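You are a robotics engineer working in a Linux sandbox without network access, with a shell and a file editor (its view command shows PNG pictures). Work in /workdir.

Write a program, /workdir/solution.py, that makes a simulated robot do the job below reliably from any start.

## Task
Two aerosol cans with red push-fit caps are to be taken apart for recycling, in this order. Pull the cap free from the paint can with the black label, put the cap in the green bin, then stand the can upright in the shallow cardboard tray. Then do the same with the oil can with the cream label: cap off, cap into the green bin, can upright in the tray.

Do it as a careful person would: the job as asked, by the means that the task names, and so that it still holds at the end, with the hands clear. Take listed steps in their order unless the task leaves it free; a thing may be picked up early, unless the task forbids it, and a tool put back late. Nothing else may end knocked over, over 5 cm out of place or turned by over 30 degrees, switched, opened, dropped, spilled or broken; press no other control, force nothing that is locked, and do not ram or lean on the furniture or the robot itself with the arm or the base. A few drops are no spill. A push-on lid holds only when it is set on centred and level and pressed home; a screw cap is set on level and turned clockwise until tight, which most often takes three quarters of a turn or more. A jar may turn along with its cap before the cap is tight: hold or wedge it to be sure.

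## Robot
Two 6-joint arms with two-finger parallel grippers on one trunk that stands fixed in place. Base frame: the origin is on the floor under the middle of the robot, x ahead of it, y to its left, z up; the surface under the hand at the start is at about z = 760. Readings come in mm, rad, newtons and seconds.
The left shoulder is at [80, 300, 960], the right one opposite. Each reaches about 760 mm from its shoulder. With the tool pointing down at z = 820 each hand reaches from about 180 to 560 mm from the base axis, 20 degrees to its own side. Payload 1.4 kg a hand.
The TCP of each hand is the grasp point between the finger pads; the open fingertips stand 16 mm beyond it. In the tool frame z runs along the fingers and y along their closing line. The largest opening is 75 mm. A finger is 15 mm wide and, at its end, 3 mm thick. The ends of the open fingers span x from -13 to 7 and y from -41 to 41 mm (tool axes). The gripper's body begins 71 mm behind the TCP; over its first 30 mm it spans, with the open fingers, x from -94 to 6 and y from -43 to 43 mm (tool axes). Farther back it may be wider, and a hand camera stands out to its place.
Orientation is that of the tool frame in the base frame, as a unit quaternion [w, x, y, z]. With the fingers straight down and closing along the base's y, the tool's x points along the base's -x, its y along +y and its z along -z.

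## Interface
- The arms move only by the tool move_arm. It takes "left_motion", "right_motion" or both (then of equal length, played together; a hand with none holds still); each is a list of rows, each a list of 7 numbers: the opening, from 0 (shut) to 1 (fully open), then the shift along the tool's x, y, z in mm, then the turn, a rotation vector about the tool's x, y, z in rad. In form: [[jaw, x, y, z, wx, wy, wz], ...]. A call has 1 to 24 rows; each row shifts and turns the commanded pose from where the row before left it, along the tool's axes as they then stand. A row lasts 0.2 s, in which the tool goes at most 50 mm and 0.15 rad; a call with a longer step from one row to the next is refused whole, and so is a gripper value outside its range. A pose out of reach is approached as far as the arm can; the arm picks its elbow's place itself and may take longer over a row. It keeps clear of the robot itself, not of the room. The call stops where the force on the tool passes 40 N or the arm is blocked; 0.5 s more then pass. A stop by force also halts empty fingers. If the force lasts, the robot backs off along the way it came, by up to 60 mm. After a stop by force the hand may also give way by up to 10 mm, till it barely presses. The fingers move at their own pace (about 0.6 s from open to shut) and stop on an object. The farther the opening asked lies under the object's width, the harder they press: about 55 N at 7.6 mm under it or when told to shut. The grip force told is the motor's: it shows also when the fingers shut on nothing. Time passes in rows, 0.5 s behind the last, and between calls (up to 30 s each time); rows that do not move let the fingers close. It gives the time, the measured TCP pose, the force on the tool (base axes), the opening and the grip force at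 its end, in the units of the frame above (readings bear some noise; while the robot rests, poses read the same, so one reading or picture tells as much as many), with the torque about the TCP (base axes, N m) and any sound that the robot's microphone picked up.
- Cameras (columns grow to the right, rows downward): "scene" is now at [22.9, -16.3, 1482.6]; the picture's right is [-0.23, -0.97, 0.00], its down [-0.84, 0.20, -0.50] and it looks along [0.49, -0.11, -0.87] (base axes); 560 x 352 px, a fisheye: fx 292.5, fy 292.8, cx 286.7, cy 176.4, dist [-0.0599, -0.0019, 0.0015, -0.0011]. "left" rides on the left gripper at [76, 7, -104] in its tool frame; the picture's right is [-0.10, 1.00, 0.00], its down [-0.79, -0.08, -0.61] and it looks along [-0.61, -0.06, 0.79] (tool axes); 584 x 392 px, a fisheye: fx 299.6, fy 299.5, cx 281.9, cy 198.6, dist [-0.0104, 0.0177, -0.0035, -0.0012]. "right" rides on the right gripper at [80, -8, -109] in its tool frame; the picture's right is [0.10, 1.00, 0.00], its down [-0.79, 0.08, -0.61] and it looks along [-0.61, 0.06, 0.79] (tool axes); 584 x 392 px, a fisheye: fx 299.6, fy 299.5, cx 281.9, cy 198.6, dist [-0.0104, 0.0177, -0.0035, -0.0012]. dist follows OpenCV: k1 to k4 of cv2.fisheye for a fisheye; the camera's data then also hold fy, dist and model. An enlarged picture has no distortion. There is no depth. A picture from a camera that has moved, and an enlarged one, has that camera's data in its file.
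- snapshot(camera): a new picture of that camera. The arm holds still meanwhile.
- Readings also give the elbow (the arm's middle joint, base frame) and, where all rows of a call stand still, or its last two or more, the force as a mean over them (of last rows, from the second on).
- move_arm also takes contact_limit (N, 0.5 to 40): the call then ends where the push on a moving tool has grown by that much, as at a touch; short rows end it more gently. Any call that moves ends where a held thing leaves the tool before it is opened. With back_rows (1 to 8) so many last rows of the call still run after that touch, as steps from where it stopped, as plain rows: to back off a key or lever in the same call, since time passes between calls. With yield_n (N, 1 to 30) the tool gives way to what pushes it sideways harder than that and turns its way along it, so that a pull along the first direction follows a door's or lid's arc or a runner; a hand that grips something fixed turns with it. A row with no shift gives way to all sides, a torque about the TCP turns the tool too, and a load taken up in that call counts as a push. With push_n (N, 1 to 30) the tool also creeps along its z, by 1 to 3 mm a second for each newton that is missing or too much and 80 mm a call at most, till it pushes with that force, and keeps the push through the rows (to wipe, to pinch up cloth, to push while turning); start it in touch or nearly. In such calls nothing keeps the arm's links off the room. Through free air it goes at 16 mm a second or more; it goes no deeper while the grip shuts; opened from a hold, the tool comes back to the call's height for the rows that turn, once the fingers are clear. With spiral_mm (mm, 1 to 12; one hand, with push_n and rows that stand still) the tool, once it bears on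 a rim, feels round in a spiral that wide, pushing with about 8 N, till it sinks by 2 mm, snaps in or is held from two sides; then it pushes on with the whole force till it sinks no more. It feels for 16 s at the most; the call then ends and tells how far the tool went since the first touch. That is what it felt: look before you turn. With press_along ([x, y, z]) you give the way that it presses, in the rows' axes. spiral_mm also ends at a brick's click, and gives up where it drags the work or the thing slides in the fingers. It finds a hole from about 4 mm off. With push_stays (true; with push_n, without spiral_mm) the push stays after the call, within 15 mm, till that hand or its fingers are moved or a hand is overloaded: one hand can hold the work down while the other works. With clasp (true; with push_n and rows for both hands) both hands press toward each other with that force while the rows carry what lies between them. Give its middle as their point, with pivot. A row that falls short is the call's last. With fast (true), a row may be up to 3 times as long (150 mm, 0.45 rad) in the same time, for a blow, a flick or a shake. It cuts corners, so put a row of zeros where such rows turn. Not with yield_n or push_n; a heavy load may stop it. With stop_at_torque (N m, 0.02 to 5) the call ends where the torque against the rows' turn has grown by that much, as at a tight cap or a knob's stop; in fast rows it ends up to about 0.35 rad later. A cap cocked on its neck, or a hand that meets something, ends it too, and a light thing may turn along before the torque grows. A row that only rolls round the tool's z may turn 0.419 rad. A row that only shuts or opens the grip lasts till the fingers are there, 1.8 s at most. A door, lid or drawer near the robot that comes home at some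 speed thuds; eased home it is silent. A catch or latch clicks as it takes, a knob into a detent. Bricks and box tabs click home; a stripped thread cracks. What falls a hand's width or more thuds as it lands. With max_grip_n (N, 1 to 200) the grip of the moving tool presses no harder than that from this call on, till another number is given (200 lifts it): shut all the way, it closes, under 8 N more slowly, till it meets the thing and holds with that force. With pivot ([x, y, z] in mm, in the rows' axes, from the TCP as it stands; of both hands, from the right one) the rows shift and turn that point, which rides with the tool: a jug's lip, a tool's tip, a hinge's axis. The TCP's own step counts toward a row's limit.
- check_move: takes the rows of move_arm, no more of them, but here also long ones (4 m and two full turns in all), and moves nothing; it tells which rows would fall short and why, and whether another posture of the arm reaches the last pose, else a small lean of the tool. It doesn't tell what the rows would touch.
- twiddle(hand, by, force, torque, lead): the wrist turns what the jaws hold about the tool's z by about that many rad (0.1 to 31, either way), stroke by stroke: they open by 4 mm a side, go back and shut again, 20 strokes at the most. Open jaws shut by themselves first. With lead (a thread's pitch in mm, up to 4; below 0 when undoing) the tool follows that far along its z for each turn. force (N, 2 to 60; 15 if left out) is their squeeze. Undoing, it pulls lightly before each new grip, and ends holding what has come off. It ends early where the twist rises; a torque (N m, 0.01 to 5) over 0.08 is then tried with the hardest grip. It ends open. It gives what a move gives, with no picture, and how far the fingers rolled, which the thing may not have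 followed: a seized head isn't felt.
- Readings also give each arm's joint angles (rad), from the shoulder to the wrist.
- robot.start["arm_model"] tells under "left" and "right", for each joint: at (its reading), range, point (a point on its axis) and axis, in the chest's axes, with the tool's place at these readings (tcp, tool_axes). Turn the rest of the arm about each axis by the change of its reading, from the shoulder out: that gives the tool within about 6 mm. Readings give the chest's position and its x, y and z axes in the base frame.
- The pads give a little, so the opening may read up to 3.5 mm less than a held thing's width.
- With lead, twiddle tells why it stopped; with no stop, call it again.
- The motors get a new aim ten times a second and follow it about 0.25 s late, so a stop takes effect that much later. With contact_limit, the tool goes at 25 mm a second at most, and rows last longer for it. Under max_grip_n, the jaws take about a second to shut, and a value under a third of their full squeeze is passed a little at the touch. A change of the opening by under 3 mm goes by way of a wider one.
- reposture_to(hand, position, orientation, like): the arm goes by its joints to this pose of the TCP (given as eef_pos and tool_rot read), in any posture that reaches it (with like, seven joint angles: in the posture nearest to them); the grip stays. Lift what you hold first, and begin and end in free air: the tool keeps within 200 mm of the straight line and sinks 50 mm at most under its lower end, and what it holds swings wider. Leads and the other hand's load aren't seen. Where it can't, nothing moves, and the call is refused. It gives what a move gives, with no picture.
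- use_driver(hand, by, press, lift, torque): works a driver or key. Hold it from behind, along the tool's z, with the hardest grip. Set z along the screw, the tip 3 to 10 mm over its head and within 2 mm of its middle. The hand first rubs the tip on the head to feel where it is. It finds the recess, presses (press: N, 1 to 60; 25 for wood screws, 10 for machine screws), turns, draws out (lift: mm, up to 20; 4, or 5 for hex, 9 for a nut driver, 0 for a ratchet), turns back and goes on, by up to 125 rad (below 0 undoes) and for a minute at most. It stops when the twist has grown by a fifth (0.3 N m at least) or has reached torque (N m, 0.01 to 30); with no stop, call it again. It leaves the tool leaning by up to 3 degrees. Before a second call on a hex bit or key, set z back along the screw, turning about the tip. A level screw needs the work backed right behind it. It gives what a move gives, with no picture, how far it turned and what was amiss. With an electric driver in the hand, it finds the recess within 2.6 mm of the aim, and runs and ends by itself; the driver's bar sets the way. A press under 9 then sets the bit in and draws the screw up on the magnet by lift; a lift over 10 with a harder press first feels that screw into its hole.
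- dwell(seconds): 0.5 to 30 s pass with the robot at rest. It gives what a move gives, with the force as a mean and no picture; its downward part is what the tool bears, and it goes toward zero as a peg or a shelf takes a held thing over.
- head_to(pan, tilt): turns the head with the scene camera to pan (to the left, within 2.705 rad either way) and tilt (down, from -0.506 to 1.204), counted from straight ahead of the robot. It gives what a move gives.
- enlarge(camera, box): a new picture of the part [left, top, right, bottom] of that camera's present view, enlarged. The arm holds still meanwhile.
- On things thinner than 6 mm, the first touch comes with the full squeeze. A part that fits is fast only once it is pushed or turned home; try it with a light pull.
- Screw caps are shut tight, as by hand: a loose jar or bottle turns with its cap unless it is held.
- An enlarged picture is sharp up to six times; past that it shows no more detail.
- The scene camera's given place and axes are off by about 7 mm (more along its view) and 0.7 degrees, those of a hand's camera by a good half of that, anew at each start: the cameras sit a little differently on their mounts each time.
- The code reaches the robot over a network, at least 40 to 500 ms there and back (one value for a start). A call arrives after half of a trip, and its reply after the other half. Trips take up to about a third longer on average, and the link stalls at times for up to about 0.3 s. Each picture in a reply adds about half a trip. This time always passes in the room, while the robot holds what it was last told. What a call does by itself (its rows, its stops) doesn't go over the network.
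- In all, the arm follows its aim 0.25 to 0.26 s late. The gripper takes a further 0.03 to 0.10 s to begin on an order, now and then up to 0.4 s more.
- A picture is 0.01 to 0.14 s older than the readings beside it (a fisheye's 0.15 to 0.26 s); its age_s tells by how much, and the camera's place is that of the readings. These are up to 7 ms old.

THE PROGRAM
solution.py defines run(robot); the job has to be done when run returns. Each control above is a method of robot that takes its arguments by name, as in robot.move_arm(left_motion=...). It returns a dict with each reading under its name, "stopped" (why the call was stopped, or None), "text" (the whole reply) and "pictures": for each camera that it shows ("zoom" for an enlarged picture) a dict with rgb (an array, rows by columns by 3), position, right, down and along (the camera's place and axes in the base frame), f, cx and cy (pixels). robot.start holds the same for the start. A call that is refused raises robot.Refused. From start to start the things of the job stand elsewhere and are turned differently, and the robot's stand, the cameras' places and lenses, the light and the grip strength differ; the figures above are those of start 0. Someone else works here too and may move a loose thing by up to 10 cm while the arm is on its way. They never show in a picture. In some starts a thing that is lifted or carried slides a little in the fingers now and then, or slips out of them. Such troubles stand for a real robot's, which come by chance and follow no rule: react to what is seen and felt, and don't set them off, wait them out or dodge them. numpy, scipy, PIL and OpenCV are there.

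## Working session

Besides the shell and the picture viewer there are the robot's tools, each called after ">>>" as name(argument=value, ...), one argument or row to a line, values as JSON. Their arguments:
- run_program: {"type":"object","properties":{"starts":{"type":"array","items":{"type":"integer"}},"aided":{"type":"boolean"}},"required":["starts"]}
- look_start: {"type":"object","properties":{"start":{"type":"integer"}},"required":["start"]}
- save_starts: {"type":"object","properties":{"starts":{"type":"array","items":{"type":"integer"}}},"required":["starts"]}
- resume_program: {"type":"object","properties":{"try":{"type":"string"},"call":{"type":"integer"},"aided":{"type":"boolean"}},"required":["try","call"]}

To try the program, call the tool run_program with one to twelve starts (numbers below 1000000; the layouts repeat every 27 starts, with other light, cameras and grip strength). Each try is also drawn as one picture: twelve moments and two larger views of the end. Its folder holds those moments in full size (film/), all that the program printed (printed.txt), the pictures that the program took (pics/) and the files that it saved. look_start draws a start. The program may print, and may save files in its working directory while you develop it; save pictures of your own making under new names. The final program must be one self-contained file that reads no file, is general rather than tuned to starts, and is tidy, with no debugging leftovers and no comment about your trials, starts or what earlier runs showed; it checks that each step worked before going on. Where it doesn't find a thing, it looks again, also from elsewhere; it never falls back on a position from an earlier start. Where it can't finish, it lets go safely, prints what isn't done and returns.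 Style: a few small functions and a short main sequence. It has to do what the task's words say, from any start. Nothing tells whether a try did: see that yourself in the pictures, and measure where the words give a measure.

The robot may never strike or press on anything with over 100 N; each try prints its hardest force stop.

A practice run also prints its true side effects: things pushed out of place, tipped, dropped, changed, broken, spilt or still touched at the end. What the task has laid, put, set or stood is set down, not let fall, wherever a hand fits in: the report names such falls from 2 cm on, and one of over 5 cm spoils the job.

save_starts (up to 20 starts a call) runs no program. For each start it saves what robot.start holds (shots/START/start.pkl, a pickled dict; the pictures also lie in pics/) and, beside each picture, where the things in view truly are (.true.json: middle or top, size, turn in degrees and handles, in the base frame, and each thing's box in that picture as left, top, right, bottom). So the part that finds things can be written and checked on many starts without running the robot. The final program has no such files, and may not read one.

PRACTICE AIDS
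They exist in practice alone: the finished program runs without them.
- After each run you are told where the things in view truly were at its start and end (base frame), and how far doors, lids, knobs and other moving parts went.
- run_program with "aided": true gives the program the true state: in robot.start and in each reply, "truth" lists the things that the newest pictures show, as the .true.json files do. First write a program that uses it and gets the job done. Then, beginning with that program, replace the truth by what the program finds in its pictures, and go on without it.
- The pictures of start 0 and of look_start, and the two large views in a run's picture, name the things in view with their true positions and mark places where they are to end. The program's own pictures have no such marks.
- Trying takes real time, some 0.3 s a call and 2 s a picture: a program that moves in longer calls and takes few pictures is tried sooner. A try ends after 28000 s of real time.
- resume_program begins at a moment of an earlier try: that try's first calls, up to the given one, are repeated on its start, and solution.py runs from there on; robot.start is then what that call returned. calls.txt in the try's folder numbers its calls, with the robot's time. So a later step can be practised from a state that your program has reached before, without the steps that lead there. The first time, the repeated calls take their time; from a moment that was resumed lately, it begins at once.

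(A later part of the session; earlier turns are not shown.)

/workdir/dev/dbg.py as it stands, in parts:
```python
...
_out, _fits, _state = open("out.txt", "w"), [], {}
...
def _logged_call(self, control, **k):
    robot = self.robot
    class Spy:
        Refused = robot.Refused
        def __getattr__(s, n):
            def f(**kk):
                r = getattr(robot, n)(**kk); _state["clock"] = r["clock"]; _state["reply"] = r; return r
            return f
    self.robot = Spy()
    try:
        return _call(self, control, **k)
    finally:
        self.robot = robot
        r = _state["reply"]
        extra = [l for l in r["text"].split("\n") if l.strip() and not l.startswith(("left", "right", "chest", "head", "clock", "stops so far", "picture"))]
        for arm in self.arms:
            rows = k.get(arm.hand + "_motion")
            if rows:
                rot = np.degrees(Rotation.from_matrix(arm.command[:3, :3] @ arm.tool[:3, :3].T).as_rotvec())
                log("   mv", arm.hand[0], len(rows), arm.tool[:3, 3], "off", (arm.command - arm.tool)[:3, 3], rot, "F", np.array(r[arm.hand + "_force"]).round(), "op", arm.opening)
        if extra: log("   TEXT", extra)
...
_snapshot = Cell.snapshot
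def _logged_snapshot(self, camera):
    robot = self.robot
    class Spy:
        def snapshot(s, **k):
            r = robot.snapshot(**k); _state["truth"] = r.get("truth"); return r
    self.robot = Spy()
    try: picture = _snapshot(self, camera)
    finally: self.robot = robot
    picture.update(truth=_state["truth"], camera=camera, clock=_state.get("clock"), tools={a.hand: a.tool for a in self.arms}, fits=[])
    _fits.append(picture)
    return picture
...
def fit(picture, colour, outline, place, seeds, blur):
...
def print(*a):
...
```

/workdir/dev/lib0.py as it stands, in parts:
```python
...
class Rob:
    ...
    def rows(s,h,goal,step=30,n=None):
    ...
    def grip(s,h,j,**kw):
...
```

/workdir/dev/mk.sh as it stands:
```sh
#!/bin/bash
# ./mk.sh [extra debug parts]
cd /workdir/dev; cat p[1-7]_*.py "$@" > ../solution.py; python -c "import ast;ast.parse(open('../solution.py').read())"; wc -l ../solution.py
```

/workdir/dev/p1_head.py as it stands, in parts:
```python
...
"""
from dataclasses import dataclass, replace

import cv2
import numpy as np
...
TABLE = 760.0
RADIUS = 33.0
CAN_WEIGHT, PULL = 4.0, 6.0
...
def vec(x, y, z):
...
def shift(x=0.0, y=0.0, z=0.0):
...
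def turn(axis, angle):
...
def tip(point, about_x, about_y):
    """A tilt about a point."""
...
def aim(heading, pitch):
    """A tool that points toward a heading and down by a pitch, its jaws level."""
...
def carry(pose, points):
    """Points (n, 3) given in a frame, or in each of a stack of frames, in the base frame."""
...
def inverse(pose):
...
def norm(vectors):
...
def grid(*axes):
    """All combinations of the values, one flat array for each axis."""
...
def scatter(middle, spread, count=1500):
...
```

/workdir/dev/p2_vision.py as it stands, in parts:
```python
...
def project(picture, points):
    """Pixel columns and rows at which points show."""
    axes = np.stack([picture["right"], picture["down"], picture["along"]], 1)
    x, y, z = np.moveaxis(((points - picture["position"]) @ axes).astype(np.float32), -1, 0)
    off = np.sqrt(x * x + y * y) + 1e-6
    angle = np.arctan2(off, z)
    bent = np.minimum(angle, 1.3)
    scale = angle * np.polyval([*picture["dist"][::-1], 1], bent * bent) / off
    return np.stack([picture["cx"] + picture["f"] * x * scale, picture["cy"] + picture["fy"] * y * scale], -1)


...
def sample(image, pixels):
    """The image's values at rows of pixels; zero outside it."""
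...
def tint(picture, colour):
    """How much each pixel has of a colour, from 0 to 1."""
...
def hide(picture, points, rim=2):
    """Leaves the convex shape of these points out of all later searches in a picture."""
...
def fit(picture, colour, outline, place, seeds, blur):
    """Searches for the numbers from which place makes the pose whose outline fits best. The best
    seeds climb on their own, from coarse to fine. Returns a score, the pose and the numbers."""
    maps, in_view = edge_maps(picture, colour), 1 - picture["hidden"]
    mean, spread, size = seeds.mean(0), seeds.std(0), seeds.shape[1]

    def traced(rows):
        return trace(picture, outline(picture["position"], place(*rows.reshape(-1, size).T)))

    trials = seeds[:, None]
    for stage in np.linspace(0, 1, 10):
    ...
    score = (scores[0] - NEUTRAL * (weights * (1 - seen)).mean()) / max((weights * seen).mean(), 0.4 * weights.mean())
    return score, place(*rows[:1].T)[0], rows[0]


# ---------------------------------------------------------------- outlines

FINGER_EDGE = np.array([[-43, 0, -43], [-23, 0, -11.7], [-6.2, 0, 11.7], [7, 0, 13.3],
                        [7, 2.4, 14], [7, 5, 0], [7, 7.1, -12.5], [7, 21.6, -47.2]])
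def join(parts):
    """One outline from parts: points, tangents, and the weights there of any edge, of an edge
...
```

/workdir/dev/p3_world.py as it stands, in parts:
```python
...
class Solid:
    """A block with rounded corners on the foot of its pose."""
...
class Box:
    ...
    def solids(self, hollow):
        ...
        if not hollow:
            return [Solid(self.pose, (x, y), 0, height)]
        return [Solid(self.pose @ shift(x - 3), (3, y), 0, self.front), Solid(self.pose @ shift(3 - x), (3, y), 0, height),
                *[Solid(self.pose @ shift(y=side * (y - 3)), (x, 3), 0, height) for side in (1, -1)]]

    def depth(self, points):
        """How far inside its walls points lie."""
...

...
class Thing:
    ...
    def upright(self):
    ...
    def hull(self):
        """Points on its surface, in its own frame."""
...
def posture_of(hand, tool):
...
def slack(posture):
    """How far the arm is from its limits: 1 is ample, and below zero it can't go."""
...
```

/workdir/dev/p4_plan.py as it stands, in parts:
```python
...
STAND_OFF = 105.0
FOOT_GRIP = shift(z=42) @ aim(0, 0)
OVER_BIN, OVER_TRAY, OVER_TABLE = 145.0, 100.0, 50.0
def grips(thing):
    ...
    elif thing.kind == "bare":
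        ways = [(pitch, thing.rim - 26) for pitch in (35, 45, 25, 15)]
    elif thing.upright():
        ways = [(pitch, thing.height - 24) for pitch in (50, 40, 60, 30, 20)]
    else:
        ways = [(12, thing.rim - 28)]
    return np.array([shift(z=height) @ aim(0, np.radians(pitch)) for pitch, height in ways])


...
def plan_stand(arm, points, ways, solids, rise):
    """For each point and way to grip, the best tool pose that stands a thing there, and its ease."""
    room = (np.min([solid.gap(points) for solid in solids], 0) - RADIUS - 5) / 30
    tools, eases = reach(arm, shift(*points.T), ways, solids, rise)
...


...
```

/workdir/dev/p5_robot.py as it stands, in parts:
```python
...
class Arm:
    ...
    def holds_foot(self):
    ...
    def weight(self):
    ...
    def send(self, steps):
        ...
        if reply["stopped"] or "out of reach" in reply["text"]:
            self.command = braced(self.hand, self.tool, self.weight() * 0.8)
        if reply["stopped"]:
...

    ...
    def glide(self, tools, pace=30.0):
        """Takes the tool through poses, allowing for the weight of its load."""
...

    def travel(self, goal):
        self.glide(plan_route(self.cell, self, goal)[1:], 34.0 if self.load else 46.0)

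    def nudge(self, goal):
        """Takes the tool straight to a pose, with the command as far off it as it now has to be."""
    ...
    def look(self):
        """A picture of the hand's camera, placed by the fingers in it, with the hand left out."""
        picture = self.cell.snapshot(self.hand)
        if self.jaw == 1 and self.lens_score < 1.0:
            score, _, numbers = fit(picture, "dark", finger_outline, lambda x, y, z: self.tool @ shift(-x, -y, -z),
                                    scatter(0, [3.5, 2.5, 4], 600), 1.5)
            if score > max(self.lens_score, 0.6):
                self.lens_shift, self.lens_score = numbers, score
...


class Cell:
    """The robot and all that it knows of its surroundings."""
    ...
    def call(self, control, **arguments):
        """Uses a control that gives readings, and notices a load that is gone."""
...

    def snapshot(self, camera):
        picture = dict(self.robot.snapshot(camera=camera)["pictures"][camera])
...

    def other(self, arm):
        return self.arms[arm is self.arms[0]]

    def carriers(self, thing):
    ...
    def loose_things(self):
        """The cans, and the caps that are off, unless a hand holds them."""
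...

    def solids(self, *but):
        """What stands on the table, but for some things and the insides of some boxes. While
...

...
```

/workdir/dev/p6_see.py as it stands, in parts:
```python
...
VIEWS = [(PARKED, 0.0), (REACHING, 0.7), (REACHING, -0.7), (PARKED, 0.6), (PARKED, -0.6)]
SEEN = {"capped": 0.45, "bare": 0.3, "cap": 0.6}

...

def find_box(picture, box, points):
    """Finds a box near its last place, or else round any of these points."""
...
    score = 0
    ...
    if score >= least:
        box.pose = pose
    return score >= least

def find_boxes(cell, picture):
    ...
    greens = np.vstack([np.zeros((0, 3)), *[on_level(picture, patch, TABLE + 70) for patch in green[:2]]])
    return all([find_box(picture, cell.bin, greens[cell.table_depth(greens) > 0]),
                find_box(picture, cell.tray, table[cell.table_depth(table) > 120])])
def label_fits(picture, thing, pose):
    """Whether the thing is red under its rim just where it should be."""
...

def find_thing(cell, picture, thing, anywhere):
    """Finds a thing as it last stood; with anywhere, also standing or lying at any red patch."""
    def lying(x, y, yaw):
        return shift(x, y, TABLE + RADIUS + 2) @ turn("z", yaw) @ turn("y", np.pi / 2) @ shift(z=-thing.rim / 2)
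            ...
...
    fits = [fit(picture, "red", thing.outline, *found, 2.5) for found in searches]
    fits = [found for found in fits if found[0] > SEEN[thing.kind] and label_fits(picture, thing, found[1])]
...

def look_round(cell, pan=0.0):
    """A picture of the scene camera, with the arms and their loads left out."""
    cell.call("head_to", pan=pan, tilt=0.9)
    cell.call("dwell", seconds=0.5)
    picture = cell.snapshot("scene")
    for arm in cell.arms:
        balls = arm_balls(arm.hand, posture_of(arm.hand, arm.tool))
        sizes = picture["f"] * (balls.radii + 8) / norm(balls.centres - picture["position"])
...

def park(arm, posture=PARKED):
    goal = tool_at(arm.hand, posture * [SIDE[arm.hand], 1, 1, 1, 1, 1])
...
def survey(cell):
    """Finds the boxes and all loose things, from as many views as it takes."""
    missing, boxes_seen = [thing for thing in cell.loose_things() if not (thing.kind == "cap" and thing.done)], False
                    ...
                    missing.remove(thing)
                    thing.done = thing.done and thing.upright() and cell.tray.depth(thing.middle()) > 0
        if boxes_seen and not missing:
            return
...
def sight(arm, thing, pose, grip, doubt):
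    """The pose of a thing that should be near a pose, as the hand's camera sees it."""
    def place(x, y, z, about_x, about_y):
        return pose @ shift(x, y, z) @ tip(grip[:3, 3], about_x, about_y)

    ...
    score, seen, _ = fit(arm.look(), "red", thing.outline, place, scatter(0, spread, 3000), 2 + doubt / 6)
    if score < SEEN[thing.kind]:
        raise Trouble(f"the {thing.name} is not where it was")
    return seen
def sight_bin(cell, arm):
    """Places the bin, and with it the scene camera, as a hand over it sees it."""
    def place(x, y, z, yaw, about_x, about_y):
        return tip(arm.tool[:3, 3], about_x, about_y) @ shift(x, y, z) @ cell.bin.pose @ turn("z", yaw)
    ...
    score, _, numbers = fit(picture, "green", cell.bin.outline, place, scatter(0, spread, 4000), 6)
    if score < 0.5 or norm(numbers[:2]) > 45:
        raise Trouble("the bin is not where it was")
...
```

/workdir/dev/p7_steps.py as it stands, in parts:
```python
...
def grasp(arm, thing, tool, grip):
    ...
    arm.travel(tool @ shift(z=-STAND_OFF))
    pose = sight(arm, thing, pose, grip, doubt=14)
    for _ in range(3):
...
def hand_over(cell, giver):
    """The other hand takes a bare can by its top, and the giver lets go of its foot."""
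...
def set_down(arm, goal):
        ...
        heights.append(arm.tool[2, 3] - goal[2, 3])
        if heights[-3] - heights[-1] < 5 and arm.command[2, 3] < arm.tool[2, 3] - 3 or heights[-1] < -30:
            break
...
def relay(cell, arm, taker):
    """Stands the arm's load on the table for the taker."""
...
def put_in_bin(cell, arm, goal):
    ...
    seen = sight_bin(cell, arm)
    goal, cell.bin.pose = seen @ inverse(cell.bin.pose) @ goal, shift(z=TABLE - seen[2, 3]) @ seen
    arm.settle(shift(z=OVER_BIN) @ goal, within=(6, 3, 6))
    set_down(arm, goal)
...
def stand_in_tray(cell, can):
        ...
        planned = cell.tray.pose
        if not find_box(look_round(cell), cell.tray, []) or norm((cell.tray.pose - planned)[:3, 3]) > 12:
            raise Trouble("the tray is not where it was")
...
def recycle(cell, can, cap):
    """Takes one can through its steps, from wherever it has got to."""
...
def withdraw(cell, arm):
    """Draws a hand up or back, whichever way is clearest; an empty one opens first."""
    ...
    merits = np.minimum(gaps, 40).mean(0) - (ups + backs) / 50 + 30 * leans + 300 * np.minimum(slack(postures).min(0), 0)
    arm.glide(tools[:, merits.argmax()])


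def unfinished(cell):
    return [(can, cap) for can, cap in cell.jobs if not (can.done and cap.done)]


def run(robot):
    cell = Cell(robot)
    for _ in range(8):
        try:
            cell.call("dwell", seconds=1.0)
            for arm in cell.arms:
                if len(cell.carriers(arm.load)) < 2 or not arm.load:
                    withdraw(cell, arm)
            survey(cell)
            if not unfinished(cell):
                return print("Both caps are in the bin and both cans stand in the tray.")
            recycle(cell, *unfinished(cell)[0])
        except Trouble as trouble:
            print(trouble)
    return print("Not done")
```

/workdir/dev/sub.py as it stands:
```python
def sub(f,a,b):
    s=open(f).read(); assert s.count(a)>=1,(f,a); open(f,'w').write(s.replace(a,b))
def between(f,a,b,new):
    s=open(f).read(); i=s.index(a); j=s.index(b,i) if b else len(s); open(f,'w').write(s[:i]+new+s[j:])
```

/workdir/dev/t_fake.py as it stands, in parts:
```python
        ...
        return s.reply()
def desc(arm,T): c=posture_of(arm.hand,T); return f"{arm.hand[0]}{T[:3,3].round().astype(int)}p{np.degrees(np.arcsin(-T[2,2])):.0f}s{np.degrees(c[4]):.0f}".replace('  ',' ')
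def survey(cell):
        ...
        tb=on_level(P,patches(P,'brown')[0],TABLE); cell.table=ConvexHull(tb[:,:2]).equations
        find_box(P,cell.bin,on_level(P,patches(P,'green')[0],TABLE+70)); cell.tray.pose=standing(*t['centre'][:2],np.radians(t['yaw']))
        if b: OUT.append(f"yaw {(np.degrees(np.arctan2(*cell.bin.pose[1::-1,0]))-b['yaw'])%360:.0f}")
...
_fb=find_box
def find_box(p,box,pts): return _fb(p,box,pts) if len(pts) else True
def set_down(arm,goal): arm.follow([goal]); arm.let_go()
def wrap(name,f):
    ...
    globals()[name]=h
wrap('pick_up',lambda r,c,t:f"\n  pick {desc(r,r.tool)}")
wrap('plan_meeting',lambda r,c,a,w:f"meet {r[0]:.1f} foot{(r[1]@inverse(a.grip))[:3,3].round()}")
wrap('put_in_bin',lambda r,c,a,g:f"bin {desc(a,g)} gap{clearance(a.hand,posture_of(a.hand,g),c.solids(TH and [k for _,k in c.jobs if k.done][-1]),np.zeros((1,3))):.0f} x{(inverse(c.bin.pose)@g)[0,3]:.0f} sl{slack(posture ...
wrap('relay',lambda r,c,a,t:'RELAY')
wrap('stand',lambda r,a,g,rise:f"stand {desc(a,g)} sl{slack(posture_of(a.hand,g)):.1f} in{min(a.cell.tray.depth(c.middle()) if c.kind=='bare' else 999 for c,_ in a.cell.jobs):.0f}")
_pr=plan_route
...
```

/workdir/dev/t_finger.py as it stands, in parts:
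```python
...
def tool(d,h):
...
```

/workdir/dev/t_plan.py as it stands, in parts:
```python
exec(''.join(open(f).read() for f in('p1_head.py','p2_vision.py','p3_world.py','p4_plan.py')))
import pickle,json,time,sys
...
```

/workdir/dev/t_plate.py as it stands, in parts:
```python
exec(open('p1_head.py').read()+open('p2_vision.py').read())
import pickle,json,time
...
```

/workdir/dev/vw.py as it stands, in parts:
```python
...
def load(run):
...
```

View /workdir/pics/a.png

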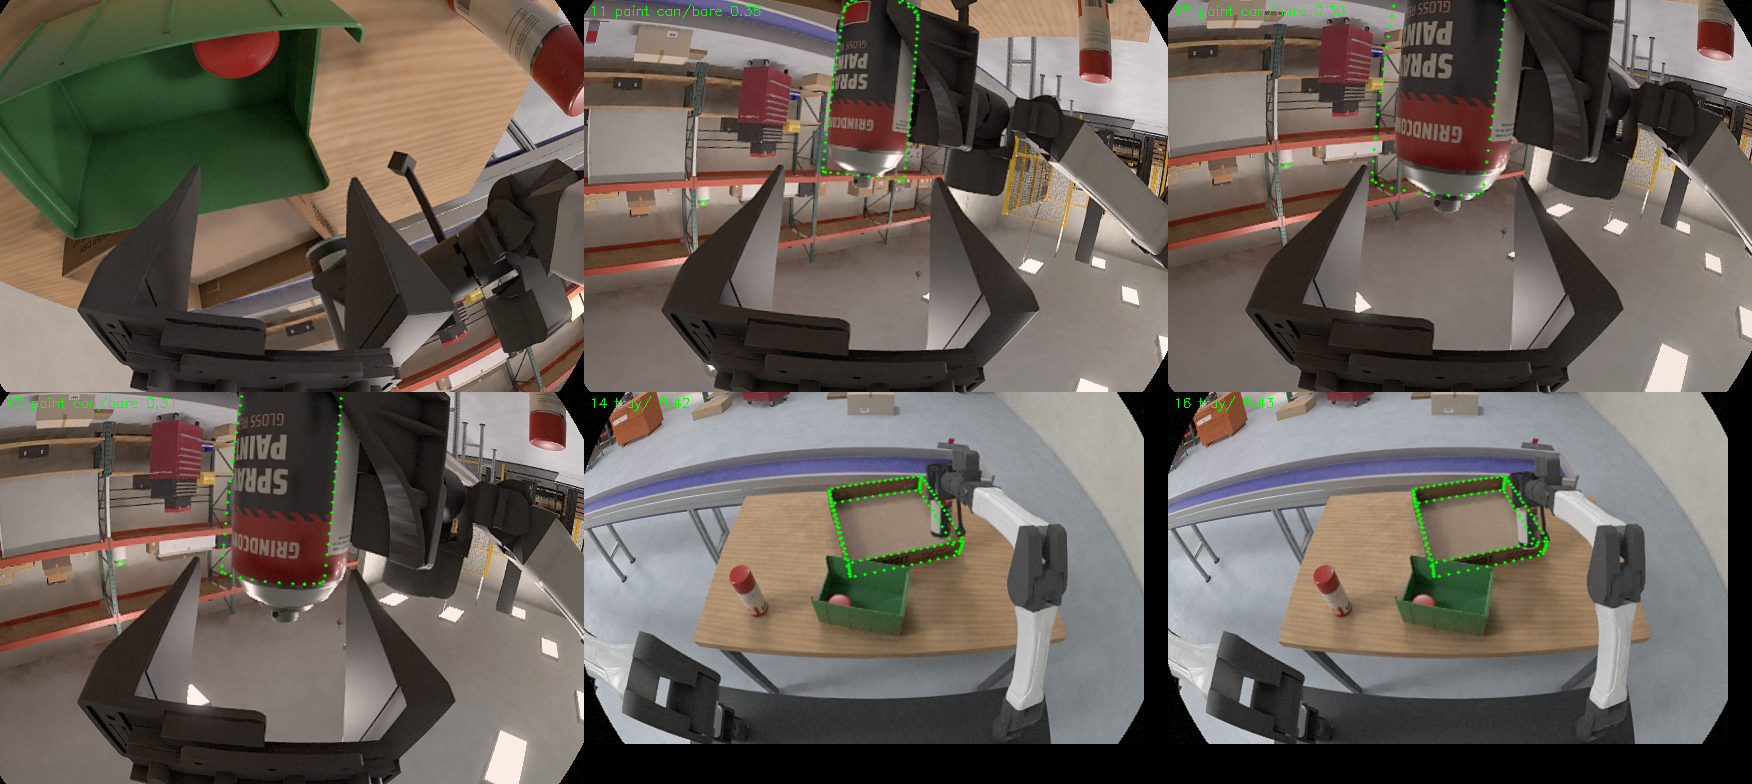

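```bash
cd /workdir/dev && cat > ed.py <<'E'
from sub import *
sub('p5_robot.py','self.weight() * 0.8)','self.weight() / 2)')
between('p3_world.py','        return [Solid(self.pose @ shift(x - 3)','    def depth(','''        return [wall for side in (1, -1) for wall in (Solid(self.pose @ shift(x=side * (x - 3)), (3, y), 0, height),
                                                      Solid(self.pose @ shift(y=side * (y - 3)), (x, 3), 0, height))]

''')
sub('p2_vision.py','''    angle = np.arctan2(off, z)
    bent = np.minimum(angle, 1.3)
    scale = angle * np.polyval([*picture["dist"][::-1], 1], bent * bent) / off
''','''    angle = np.arctan2(off, z)
    bent = np.minimum(angle, 1.3)
    scale = (angle * np.polyval([*picture["dist"][::-1], 1], bent * bent) if "dist" in picture else np.tan(bent)) / off
''')
sub('p4_plan.py','FOOT_GRIP = shift(z=42) @ aim(0, 0)','FOOT_GRIP = shift(x=6, z=42) @ aim(0, 0)')
sub('p4_plan.py','return np.array([shift(z=height) @ aim(0, np.radians(pitch)) for pitch, height in ways])','return np.array([shift(z=height) @ aim(0, np.radians(pitch)) @ shift(z=4) for pitch, height in ways])')
sub('p4_plan.py','ways = [(pitch, thing.rim - 26) for','ways = [(pitch, thing.rim - 24) for')
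sub('p4_plan.py','ways = [(pitch, thing.height - 24) for','ways = [(pitch, thing.height - 21) for')
sub('p4_plan.py','- RADIUS - 5) / 30','- RADIUS - 8) / 50')
# robot
sub('p5_robot.py','if self.jaw == 1 and self.lens_score < 1.0:','if self.jaw == 1 and self.lens_score < 0.7:')
sub('p5_robot.py','max(self.lens_score, 0.6)','max(self.lens_score, 0.4)')
between('p5_robot.py','    def snapshot(','    def other(','''    def snapshot(self, camera, box=None):
        """A new picture, or an enlarged part of one."""
        reply = self.robot.enlarge(camera=camera, box=box) if box else self.robot.snapshot(camera=camera)
        picture = dict(reply["pictures"]["zoom" if box else camera])
        picture.setdefault("fy", picture["f"])
        picture["position"] = np.array(picture["position"]) + (self.scene_shift if camera == "scene" else 0)
        picture["hidden"] = np.zeros(picture["rgb"].shape[:2], np.float32)
        return picture

''')
sub('p5_robot.py','''    def solids(self, *but):''','''    def at_home(self, thing):
        """Whether a cap is in the bin, or a bare can upright in the tray."""
        if thing.kind == "cap":
            return self.bin.depth(thing.middle()) > 0
        return thing.kind == "bare" and thing.upright() and self.tray.depth(thing.middle()) > 0

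    def unfinished(self):
        return [(can, cap) for can, cap in self.jobs if not (can.done and cap.done)]

    def solids(self, *but):''')
# seeing
sub('p6_see.py','SEEN = {"capped": 0.45, "bare": 0.3, "cap": 0.6}','SEEN = {"capped": 0.3, "bare": 0.27, "cap": 0.45}')
between('p6_see.py','def find_box(','    colour, least','''def move_box(cell, box, pose):
    """Notes a box's place; what was put into it goes along."""
    for thing in cell.loose_things():
        if thing.done and box.depth(thing.middle()) > 0:
            thing.pose = pose @ inverse(box.pose) @ thing.pose
    box.pose = pose


def find_box(cell, picture, box, points=()):
    """Finds a box near its last place, or else round any of these points."""
''')
sub('p6_see.py','''        box.pose = pose
    return score >= least''','''        # A box looks much the same turned round, so the turn nearest to the last one counts.
        turns = pose @ turn("z", np.arange(0, 6, np.pi if box.green else np.pi / 2))
        move_box(cell, box, pose if box.pose is None else turns[np.argmax(turns[:, :3, 0] @ box.pose[:3, 0])])
    return score >= least''')
sub('p6_see.py','find_box(picture, cell.','find_box(cell, picture, cell.')
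between('p6_see.py','def find_thing(','    def lying(','''def refit(picture, thing, pose, height, doubt):
    """Fits a thing near a pose, letting it lean about a point of its axis; returns score and pose."""
    def place(x, y, z, about_x, about_y):
        return pose @ shift(x, y, z) @ tip(vec(0, 0, height), about_x, about_y)

    spread = doubt * np.array([1, 1, 0.75, 0.008, 0.008])
    return max((fit(picture, "red", thing.outline, place, scatter(0, spread, 4000), blur + doubt / 8)[:2] for blur in (1, 2.5)),
               key=lambda found: found[0])


def confirmed(cell, picture, thing, pose):
    """Whether a thing shows at a pose also in an enlarged picture, and no other thing is there."""
    middle = carry(pose, vec([0], 0, thing.height / 2))
    if any(other is not thing and other.done and norm(other.middle() - middle[0]) < 50 for other in cell.loose_things()):
        return False
    corner = np.clip(project(picture, middle)[0] - 70, 0, np.array(picture["hidden"].shape[::-1]) - 140).astype(int)
    close = scene_picture(cell, [*corner.tolist(), *(corner + 140).tolist()])
    score, seen = refit(close, thing, pose, thing.height / 2, 4)
    return score > SEEN[thing.kind] and label_fits(close, thing, seen)


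def find_thing(cell, picture, thing, anywhere):
    """Finds a thing as it last stood; with anywhere, also standing or lying at any red patch."""
''')
between('p6_see.py','    fits = [fit(picture, "red", thing.outline, *found, 2.5)','    for arm in cell.arms:\n        balls','''    fits = sorted((fit(picture, "red", thing.outline, *found, 2.5) for found in searches), key=lambda found: -found[0])
    for score, pose, _ in fits[:4]:
        if score > 0.7 * SEEN[thing.kind] and confirmed(cell, picture, thing, pose):
            thing.pose = pose
            thing.done = cell.at_home(thing)
            hide(picture, carry(pose, thing.hull()))
            return True
    return False


def scene_picture(cell, box=None):
    """A picture of the scene camera, with the arms and their loads left out."""
    picture = cell.snapshot("scene", box)
''')
sub('p6_see.py','''def park(arm''','''def look_round(cell, pan=0.0):
    cell.call("head_to", pan=pan, tilt=0.9)
    cell.call("dwell", seconds=0.5)
    return scene_picture(cell)


def park(arm''')
sub('p6_see.py','''    """Finds the boxes and all loose things, from as many views as it takes."""''','''    """Finds the boxes and the loose things, from as many views as it takes. While there is work
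    left, an arm may hide a can that stands in the tray."""''')
sub('p6_see.py','''                    thing.done = thing.done and thing.upright() and cell.tray.depth(thing.middle()) > 0
        if boxes_seen and not missing:''','''        if boxes_seen and all(thing.done and cell.unfinished() for thing in missing):''')
between('p6_see.py','    def place(x, y, z, about_x, about_y):\n        return pose @ shift(x, y, z) @ tip(grip','    if score < SEEN[thing.kind]:\n        raise','''    score, seen = refit(arm.look(), thing, pose, grip[2, 3], doubt)
''')
sub('p6_see.py','if score < 0.5 or norm','if score < 0.45 or norm')
# steps
sub('p7_steps.py','doubt=14','doubt=16')
sub('p7_steps.py','''        if heights[-3] - heights[-1] < 5 and arm.command[2, 3] < arm.tool[2, 3] - 3 or heights[-1] < -30:''','''        pressing = arm.tool[2, 3] - arm.command[2, 3]
        if pressing > (3 if heights[-3] - heights[-1] < 5 else 15) or heights[-1] < -30:''')
sub('p7_steps.py','''    goal, cell.bin.pose = seen @ inverse(cell.bin.pose) @ goal, shift(z=TABLE - seen[2, 3]) @ seen
''','''    goal = seen @ inverse(cell.bin.pose) @ goal
    cell.bin.pose = shift(z=TABLE - seen[2, 3]) @ seen
''')
sub('p7_steps.py','find_box(look_round(cell), cell.tray, [])','find_box(cell, look_round(cell), cell.tray)')
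between('p7_steps.py','    arm.glide(tools[:, merits.argmax()])',None,'''    arm.glide(tools[:, merits.argmax()])


def take_stock(cell):
    """Draws the hands back, unless both hold the same can, and looks at the scene anew."""
    cell.call("dwell", seconds=1.0)
    for arm in cell.arms:
        if not arm.load or len(cell.carriers(arm.load)) < 2:
            withdraw(cell, arm)
    survey(cell)


def empty_hands(cell):
    """Stands whatever the hands hold on the table."""
    for arm in cell.arms:
        if arm.load and not arm.holds_foot() and len(cell.carriers(arm.load)) < 2:
            relay(cell, arm, arm)
    for arm in cell.arms:
        if arm.holds_foot():
            relay(cell, hand_over(cell, arm), cell.other(arm))


def give_up(cell):
    for _ in range(3):
        try:
            empty_hands(cell)
        except Trouble as trouble:
            print(trouble)
    undone = [f"the {thing.name} is not in the {box.name}" for job in cell.jobs
              for thing, box in zip(job, (cell.tray, cell.bin)) if not thing.done]
    print("Not done:", ", ".join(undone) or "the cans could not be checked in the tray")


def run(robot):
    cell = Cell(robot)
    for _ in range(12):
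        try:
            take_stock(cell)
            if not cell.unfinished():
                return print("Both caps are in the bin and both cans stand in the tray.")
            recycle(cell, *cell.unfinished()[0])
        except Trouble as trouble:
            print(trouble)
    return give_up(cell)
''')
sub('p5_robot.py','''    def travel(self, goal):
''','''    def travel(self, goal):
        if not self.load and norm((self.command - self.tool)[:3, 3]) > 14:
            self.command = self.tool  # an empty hand is where it is commanded to be
''')
sub('dbg.py','def _logged_snapshot(self, camera):','def _logged_snapshot(self, camera, box=None):')
sub('dbg.py','''            r = robot.snapshot(**k); _state["truth"] = r.get("truth"); return r
''','''            r = robot.snapshot(**k); _state["truth"] = r.get("truth"); return r
        def enlarge(s, **k): return robot.enlarge(**k)
''')
sub('dbg.py','_snapshot(self, camera)\n','_snapshot(self, camera, box)\n')
sub('dbg.py','camera=camera,','camera="zoom" if box else camera,')
sub('dbg.py','''"stops so far", "picture"))]''','''"stops so far", "picture")) or "out of reach" in l]''')
E
python ed.py; ./mk.sh; sed -n '/^def move_box/,/^def sight_bin/p' p6_see.py
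```

```text
1320 ../solution.py
def move_box(cell, box, pose):
    """Notes a box's place; what was put into it goes along."""
    for thing in cell.loose_things():
        if thing.done and box.depth(thing.middle()) > 0:
            thing.pose = pose @ inverse(box.pose) @ thing.pose
    box.pose = pose


def find_box(cell, picture, box, points=()):
    """Finds a box near its last place, or else round any of these points."""
    colour, least = ("green", 0.55) if box.green else ("dark", 0.35)
    score = 0
    if box.pose is not None:
        seeds = scatter([*box.pose[:2, 3], np.arctan2(box.pose[1, 0], box.pose[0, 0])], [12, 12, 0.04])
        score, pose, _ = fit(picture, colour, box.outline, standing, seeds, 2.5)
    if score < least and len(points):
        fits = []
        for yaw in np.arange(0, 2 * np.pi if box.green else np.pi / 2, np.pi / 4 if box.green else np.pi / 16):
            count = 500 if box.green else 3000
            seeds = np.c_[points[rng.integers(len(points), size=count), :2], rng.normal(yaw, 0.2 if box.green else 0.06, count)]
            fits.append(fit(picture, colour, box.outline, standing, seeds, 4))
        score, pose, _ = max(fits, key=lambda found: found[0])
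    if score >= least:
        # A box looks much the same turned round, so the turn nearest to the last one counts.
        turns = pose @ turn("z", np.arange(0, 6, np.pi if box.green else np.pi / 2))
        move_box(cell, box, pose if box.pose is None else turns[np.argmax(turns[:, :3, 0] @ box.pose[:3, 0])])
    return score >= least


def find_boxes(cell, picture):
    """Finds the table's edge, the bin and the tray; tells whether all were there."""
    brown, green = patches(picture, "brown", 5000), patches(picture, "green", 300)
    if not brown:
        return False
    if cell.table is None:
        cell.table = ConvexHull(on_level(picture, brown[0], TABLE)[:, :2]).equations
    table = vec(*grid(np.arange(0, 1200, 6), np.arange(-900, 900, 6)), TABLE)
    greens = np.vstack([np.zeros((0, 3)), *[on_level(picture, patch, TABLE + 70) for patch in green[:2]]])
    return all([find_box(cell, picture, cell.bin, greens[cell.table_depth(greens) > 0]),
                find_box(cell, picture, cell.tray, table[cell.table_depth(table) > 120])])


def label_fits(picture, thing, pose):
    """Whether the thing is red under its rim just where it should be."""
    eye = carry(inverse(pose), picture["position"][None])[0]
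    angle, level = grid(np.arctan2(eye[1], eye[0]) + np.linspace(-0.8, 0.8, 7), thing.rim - np.array([8, 12, 16]))
    points = carry(pose[None], vec(RADIUS * np.cos(angle), RADIUS * np.sin(angle), level))
    return (sample(tint(picture, "red"), project(picture, points)).mean() > 0.4) == thing.banded


def refit(picture, thing, pose, height, doubt):
    """Fits a thing near a pose, letting it lean about a point of its axis; returns score and pose."""
    def place(x, y, z, about_x, about_y):
        return pose @ shift(x, y, z) @ tip(vec(0, 0, height), about_x, about_y)

    spread = doubt * np.array([1, 1, 0.75, 0.008, 0.008])
    return max((fit(picture, "red", thing.outline, place, scatter(0, spread, 4000), blur + doubt / 8)[:2] for blur in (1, 2.5)),
               key=lambda found: found[0])


def confirmed(cell, picture, thing, pose):
    """Whether a thing shows at a pose also in an enlarged picture, and no other thing is there."""
    middle = carry(pose, vec([0], 0, thing.height / 2))
    if any(other is not thing and other.done and norm(other.middle() - middle[0]) < 50 for other in cell.loose_things()):
        return False
    corner = np.clip(project(picture, middle)[0] - 70, 0, np.array(picture["hidden"].shape[::-1]) - 140).astype(int)
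    close = scene_picture(cell, [*corner.tolist(), *(corner + 140).tolist()])
    score, seen = refit(close, thing, pose, thing.height / 2, 4)
    return score > SEEN[thing.kind] and label_fits(close, thing, seen)


def find_thing(cell, picture, thing, anywhere):
    """Finds a thing as it last stood; with anywhere, also standing or lying at any red patch."""
    def lying(x, y, yaw):
        return shift(x, y, TABLE + RADIUS + 2) @ turn("z", yaw) @ turn("y", np.pi / 2) @ shift(z=-thing.rim / 2)

    searches = []
    if thing.pose is not None:
        searches.append((standing, scatter(thing.pose[:2, 3], [40, 40] if anywhere else [10, 10], 600)))
    for patch in patches(picture, "red") if anywhere else []:
        red_at = 25 if thing.kind == "cap" else thing.rim if thing.banded or thing.kind == "capped" else 15
        upright, flat = on_level(picture, patch, TABLE + red_at), on_level(picture, patch, TABLE + RADIUS)
        if len(upright) and cell.table_depth(upright.mean(0)) > -40:
            searches.append((standing, scatter(upright.mean(0)[:2], [30, 30], 600)))
        if len(flat) and cell.table_depth(flat.mean(0)) > -40 and thing.pose is not None:
            searches.append((lying, scatter([*flat.mean(0)[:2], 0], [thing.rim / 3, thing.rim / 3, 3], 4000)))
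    fits = sorted((fit(picture, "red", thing.outline, *found, 2.5) for found in searches), key=lambda found: -found[0])
    for score, pose, _ in fits[:4]:
        if score > 0.7 * SEEN[thing.kind] and confirmed(cell, picture, thing, pose):
            thing.pose = pose
            thing.done = cell.at_home(thing)
            hide(picture, carry(pose, thing.hull()))
            return True
    return False


def scene_picture(cell, box=None):
    """A picture of the scene camera, with the arms and their loads left out."""
    picture = cell.snapshot("scene", box)
    for arm in cell.arms:
        balls = arm_balls(arm.hand, posture_of(arm.hand, arm.tool))
        sizes = picture["f"] * (balls.radii + 8) / norm(balls.centres - picture["position"])
        for centre, size in zip(project(picture, balls.centres), sizes):
            cv2.circle(picture["hidden"], centre.round().astype(int), int(size), 1, -1)
        if arm.load:
            hide(picture, carry(arm.load.pose, arm.load.hull()), rim=6)
    return picture


def look_round(cell, pan=0.0):
    cell.call("head_to", pan=pan, tilt=0.9)
    cell.call("dwell", seconds=0.5)
    return scene_picture(cell)


def park(arm, posture=PARKED):
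    goal = tool_at(arm.hand, posture * [SIDE[arm.hand], 1, 1, 1, 1, 1])
    if norm(goal[:3, 3] - arm.tool[:3, 3]) > 30:
        arm.travel(goal)


def survey(cell):
    """Finds the boxes and the loose things, from as many views as it takes. While there is work
    left, an arm may hide a can that stands in the tray."""
    missing, boxes_seen = [thing for thing in cell.loose_things() if not (thing.kind == "cap" and thing.done)], False
    for posture, pan in VIEWS:
        for arm in cell.arms:
            if not arm.load:
                park(arm, posture)
        picture = look_round(cell, pan)
        boxes_seen = boxes_seen or find_boxes(cell, picture)
        if cell.table is None:
            continue
        for anywhere in (False, True):
            for thing in cell.loose_things():
                if thing not in missing:
                    hide(picture, carry(thing.pose, thing.hull()))
                elif find_thing(cell, picture, thing, anywhere):
                    missing.remove(thing)
        if boxes_seen and all(thing.done and cell.unfinished() for thing in missing):
            return
    raise Trouble("can't find the " + " or the ".join([thing.name for thing in missing] or ["bin or the tray"]))


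def sight(arm, thing, pose, grip, doubt):
    """The pose of a thing that should be near a pose, as the hand's camera sees it."""
    score, seen = refit(arm.look(), thing, pose, grip[2, 3], doubt)
    if score < SEEN[thing.kind]:
        raise Trouble(f"the {thing.name} is not where it was")
    return seen


def sight_bin(cell, arm):
```

```bash
cd /workdir/dev && cat > ed.py <<'E'
from sub import *
between('p6_see.py','def move_box(','def find_box(','')
between('p6_see.py','        # A box looks much','    return score >= least','''        for thing in cell.loose_things():
            if thing.done and box.depth(thing.middle()) > 0:
                thing.pose = shift(*(pose - box.pose)[:3, 3]) @ thing.pose
        box.pose = pose
''')
sub('p6_see.py','or else round any of these points."""','or else round any of these points. What was put into it\n    goes along."""')
between('p6_see.py','def label_fits(','def refit(','''def label_fits(picture, thing, pose):
    """Whether the thing is red where it should be: one can is so under its rim, one at its foot."""
    eye = carry(inverse(pose), picture["position"][None])[0]
    angle, level = grid(np.arctan2(eye[1], eye[0]) + np.linspace(-0.8, 0.8, 7), [-4, 0, 4])
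    points = carry(pose @ shift(z=[thing.rim - 12, 10]), vec(RADIUS * np.cos(angle), RADIUS * np.sin(angle), level))
    high, low = sample(tint(picture, "red"), project(picture, points)).mean(1) > 0.4
    return high == thing.banded and not (high and low and thing.kind != "cap")


''')
sub('p6_see.py','{"capped": 0.3,','{"capped": 0.42,')
sub('p6_see.py','    if score < SEEN[thing.kind]:\n        raise','    if score < (SEEN_IN_HAND if arm.cell.carriers(thing) else SEEN[thing.kind]):\n        raise')
sub('p6_see.py','"cap": 0.45}\n','"cap": 0.45}\nSEEN_IN_HAND = 0.27\n')
between('p6_see.py','    def place(x, y, z, yaw, about_x','    if score < 0.45 or','''    def place(end, x, y, z, yaw, about_x, about_y):
        return tip(arm.tool[:3, 3], about_x, about_y) @ shift(x, y, z) @ cell.bin.pose @ turn("z", end + yaw)

    picture, seeds = arm.look(), scatter(0, [12, 12, 6, 0.04, 0.03, 0.03], 4000)
    hide(picture, carry(arm.load.pose, arm.load.hull()), rim=6)
    score, _, numbers = best_fit(fit(picture, "green", cell.bin.outline, partial(place, end), seeds, 6) for end in (0, np.pi))
''')
between('p6_see.py','    return max((fit(picture, "red", thing.outline, place, scatter(0, spread, 4000)','\n\ndef confirmed','''    return best_fit(fit(picture, "red", thing.outline, place, scatter(0, spread, 4000), blur + doubt / 8) for blur in (1, 2.5))[:2]
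''')
sub('p6_see.py','max(fits, key=lambda found: found[0])','best_fit(fits)')
sub('p2_vision.py','''    return score, place(*rows[:1].T)[0], rows[0]
''','''    return score, place(*rows[:1].T)[0], rows[0]


def best_fit(fits):
    return max(fits, key=lambda found: found[0])
''')
sub('p1_head.py','from dataclasses import dataclass, replace\n','from dataclasses import dataclass, replace\nfrom functools import partial\n')
sub('t_fake.py','find_box(P,cell.bin,','find_box(cell,P,cell.bin,')
sub('t_fake.py','def find_box(p,box,pts): return _fb(p,box,pts) if len(pts) else True','CAN_WEIGHT=PULL=0\ndef find_box(c,p,box,pts=()): return _fb(c,p,box,pts) if len(pts) else True')
sub('t_fake.py','arm.follow([goal])','arm.glide([goal])')
sub('t_fake.py',"lambda r,a,g,rise:","lambda r,a,g:")
between('t_fake.py',"wrap('put_in_bin'","wrap('relay'","""wrap('put_in_bin',lambda r,c,a,g:f"bin {desc(a,g)} x{(inverse(c.bin.pose)@g)[0,3]:.0f} sl{slack(posture_of(a.hand,g)):.1f}")\n""")
sub('t_fake.py',"""wrap('plan_meeting',lambda r,c,a,w:f"meet {r[0]:.1f} foot{(r[1]@inverse(a.grip))[:3,3].round()}")""","""wrap('plan_meeting',lambda r,c,a,w:f"meet {r[0]:.1f} z{(r[1]@inverse(a.grip))[2,3]:.0f}")""")
sub('t_fake.py','''f"\\n  pick {desc(r,r.tool)}"''','''f"|pick {r.hand[0]}"''')
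sub('t_fake.py','''f"{arm.hand[0]}{T[:3,3].round().astype(int)}p{np.degrees(np.arcsin(-T[2,2])):.0f}s{np.degrees(c[4]):.0f}"''','''f"{arm.hand[0]}{np.degrees(np.arcsin(-T[2,2])):.0f}"''')
E
python ed.py; ./mk.sh; export OMP_NUM_THREADS=1 OPENBLAS_NUM_THREADS=1; time (timeout 560 python t_fake.py $(seq 0 2 26) > o0.txt 2>&1 & timeout 560 python t_fake.py $(seq 1 2 26) > o1.txt 2>&1; wait); sort -n o0.txt o1.txt | sed 's/  */ /g'
```

```text
1320 ../solution.py
0 23s rows 1016 worst 0.32 yaw 270 |pick r meet 3.5 z895 bin r65 x56 sl2.0 meet 3.2 z1017 stand r25 sl1.4 in87 |pick l meet 3.3 z892 bin l69 x-52 sl1.6 meet 3.2 z933 stand l15 sl0.9 in66 !ok
1 9s rows 208 worst 0.53 yaw 270 |pick r meet -0.0 z856 !the hands can't meet at the paint can meet -0.0 z843 !the hands can't meet at the paint can meet -0.0 z895 !the hands can't meet at the paint can meet -0.0 z837 !the hands can't meet at the paint can meet -0.0 z980 !the hands can't meet at the paint can meet -0.0 z951 !the hands can't meet at the paint can meet -0.0 z810 !the hands can't meet at the paint can meet -0.0 z954 LOOP
2 24s rows 1160 worst 0.48 yaw 270 |pick r meet 2.8 z911 bin r65 x58 sl2.7 meet 3.5 z935 stand r25 sl1.6 in86 |pick l meet 3.2 z918 bin l71 x-42 sl1.7 meet 3.1 z921 stand l35 sl4.3 in-247 RELAY |pick r stand r15 sl0.9 in67 !ok
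3 23s rows 1007 worst 0.08 |pick r meet 2.5 z919 bin r65 x57 sl4.3 meet 3.5 z942 stand r35 sl2.1 in86 |pick l meet 3.5 z893 bin l66 x-42 sl1.5 meet 3.2 z900 stand l15 sl1.4 in66 !ok
4 21s rows 1046 worst 0.40 yaw 271 |pick r meet 3.5 z892 bin r61 x58 sl1.4 meet 3.3 z912 stand r35 sl1.3 in66 |pick l meet 3.2 z910 bin l71 x-43 sl3.9 meet 3.2 z893 stand l35 sl2.2 in66 !ok
5 29s rows 943 worst 0.02 |pick r meet 2.7 z911 bin r65 x53 sl4.6 meet 3.6 z896 stand r35 sl1.8 in87 |pick l meet 3.5 z893 stand l50 sl4.4 in-49 RELAY |pick l stand l45 sl3.1 in-47 RELAY |pick l stand l45 sl3.1 in-49 RELAY |pick l stand l45 sl3.1 in-42 LOOP
6 25s rows 1153 worst 0.35 yaw 271 |pick r meet 2.8 z906 bin r65 x55 sl2.5 meet 3.4 z946 stand r25 sl1.6 in86 |pick l meet 3.4 z900 bin l66 x-39 sl1.4 meet 3.0 z978 stand l35 sl3.0 in-300 RELAY |pick r stand r25 sl2.1 in86 !ok
7 23s rows 946 worst 0.53 yaw 270 |pick l meet 3.5 z892 bin l65 x-50 sl3.6 meet 3.6 z892 stand l35 sl1.9 in87 |pick l meet 3.0 z908 bin l71 x38 sl4.5 meet 3.3 z888 stand l35 sl1.5 in87 !ok
8 21s rows 980 worst 0.15 yaw 270 |pick r meet 3.1 z908 bin r65 x-56 sl3.1 meet 3.5 z934 stand r35 sl1.6 in87 |pick r meet 3.5 z909 bin r71 x43 sl3.3 meet 3.3 z890 stand r35 sl1.4 in66 !ok
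9 24s rows 1050 worst 0.25 yaw 269 |pick r meet 2.7 z911 bin r64 x56 sl4.5 meet 3.3 z961 stand r35 sl1.5 in86 |pick l meet 3.4 z895 bin l63 x-47 sl1.3 meet 3.1 z889 stand l35 sl1.4 in67 !ok
10 27s rows 979 worst 0.21 yaw 270 |pick r meet 3.1 z913 bin r65 x58 sl3.0 meet 3.5 z922 stand r35 sl1.9 in87 |pick r meet 3.5 z897 bin r71 x-31 sl3.0 meet 3.4 z896 stand r35 sl1.3 in87 !ok
11 21s rows 1027 worst 0.35 yaw 270 |pick r meet 3.5 z897 bin r62 x-55 sl1.6 meet 3.3 z897 stand r35 sl1.6 in87 |pick l meet 2.6 z928 bin l71 x34 sl4.3 meet 3.3 z898 stand l35 sl1.5 in66 !ok
12 22s rows 1028 worst 0.38 yaw 270 |pick r meet 3.2 z892 bin r60 x-54 sl1.4 meet 3.3 z977 stand r25 sl1.2 in66 |pick l meet 3.0 z911 bin l71 x34 sl3.8 meet 3.3 z900 stand l35 sl2.7 in66 !ok
13 20s rows 1012 worst 0.03 yaw 271 |pick r meet 3.2 z909 bin r65 x-56 sl3.8 meet 3.5 z920 stand r25 sl1.9 in86 |pick l meet 3.5 z893 bin l65 x23 sl1.3 meet 3.1 z904 stand l15 sl1.0 in66 !ok
14 27s rows 1208 worst 0.26 yaw 271 |pick r meet 3.5 z892 bin r56 x57 sl1.2 meet 3.3 z909 stand r35 sl1.8 in86 |pick l meet 2.5 z930 bin l71 x-33 sl2.8 meet 3.2 z904 stand l35 sl1.5 in-112 RELAY |pick r stand r35 sl1.7 in86 !ok
15 22s rows 994 worst 0.26 yaw 271 |pick r meet 3.0 z889 bin r65 x-57 sl2.2 meet 3.4 z965 stand r35 sl1.9 in86 |pick l meet 2.6 z920 bin l71 x40 sl3.3 meet 3.2 z921 stand l35 sl1.8 in86 !ok
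16 30s rows 1206 worst 0.06 yaw 270 |pick r stand r50 sl3.2 in999 RELAY |pick r meet 3.5 z892 bin r63 x-30 sl1.2 meet 3.4 z897 stand r35 sl1.9 in86 |pick l meet 3.2 z934 bin l62 x65 sl1.3 meet 3.3 z941 stand l15 sl2.2 in-187 RELAY |pick r stand r15 sl1.2 in67 LOOP
17 22s rows 1016 worst 0.45 yaw 269 |pick r meet 2.6 z909 bin r66 x55 sl3.4 meet 3.4 z934 stand r15 sl1.3 in66 |pick l meet 3.3 z897 bin l69 x-45 sl1.6 meet 3.2 z907 stand l35 sl1.3 in66 !ok
18 23s rows 1013 worst 0.54 yaw 270 |pick r meet 3.2 z902 bin r65 x57 sl1.8 meet 3.2 z1018 stand r35 sl1.8 in87 |pick l meet 3.5 z896 bin l71 x-39 sl2.1 meet 3.0 z954 stand l35 sl2.0 in67 !ok
19 25s rows 1084 worst 0.27 yaw 269 |pick r meet 3.5 z893 bin r58 x-57 sl1.2 meet 3.3 z897 stand r25 sl1.3 in67 |pick l meet 3.1 z899 bin l71 x32 sl1.6 meet 3.2 z918 stand l35 sl1.6 in66 !ok
20 22s rows 1027 worst 0.26 yaw 269 |pick r meet 3.3 z892 bin r57 x-57 sl1.2 meet 3.4 z913 stand r25 sl1.6 in67 |pick l meet 3.1 z913 bin l71 x29 sl2.8 meet 3.3 z901 stand l25 sl1.1 in66 !ok
21 23s rows 1044 worst 0.28 yaw 89 |pick r meet 3.5 z893 bin r56 x57 sl1.2 meet 3.3 z894 stand r35 sl1.5 in67 |pick l meet 2.8 z884 bin l71 x-29 sl4.0 meet 3.3 z888 stand l35 sl1.5 in67 !ok
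22 23s rows 1011 worst 0.18 yaw 91 |pick r meet 3.0 z892 bin r65 x56 sl1.8 meet 3.2 z1019 stand r35 sl1.4 in87 |pick l meet 2.6 z917 bin l71 x-34 sl1.8 meet 3.3 z892 stand l25 sl1.3 in66 !ok
23 23s rows 1021 worst 0.31 yaw 270 |pick r meet 3.2 z893 bin r66 x-55 sl1.9 meet 3.4 z958 stand r15 sl1.7 in66 |pick l meet 2.8 z929 bin l71 x35 sl2.5 meet 3.2 z918 stand l35 sl1.4 in66 !ok
24 31s rows 957 worst 0.50 yaw 270 |pick r meet 3.0 z902 bin r65 x54 sl3.2 meet 3.5 z901 stand r35 sl1.4 in66 |pick l meet 3.5 z899 stand l50 sl2.8 in-222 RELAY |pick l stand l45 sl2.4 in-224 RELAY |pick l stand l45 sl2.4 in-225 RELAY |pick l LOOP
25 21s rows 995 worst 0.17 yaw 271 |pick r meet 2.8 z905 bin r66 x55 sl2.9 meet 3.5 z934 stand r25 sl1.4 in87 |pick l meet 3.0 z919 bin l71 x-25 sl1.6 meet 3.0 z963 stand l15 sl1.4 in66 !ok
26 22s rows 1030 worst 0.02 yaw 271 |pick r meet 2.3 z914 bin r66 x54 sl3.4 meet 3.5 z905 stand r35 sl1.6 in86 |pick l meet 3.5 z893 bin l70 x-32 sl1.5 meet 3.2 z892 stand l25 sl1.8 in86 !ok
real	5m40.699s
user	8m23.005s
sys	1m49.674s
```

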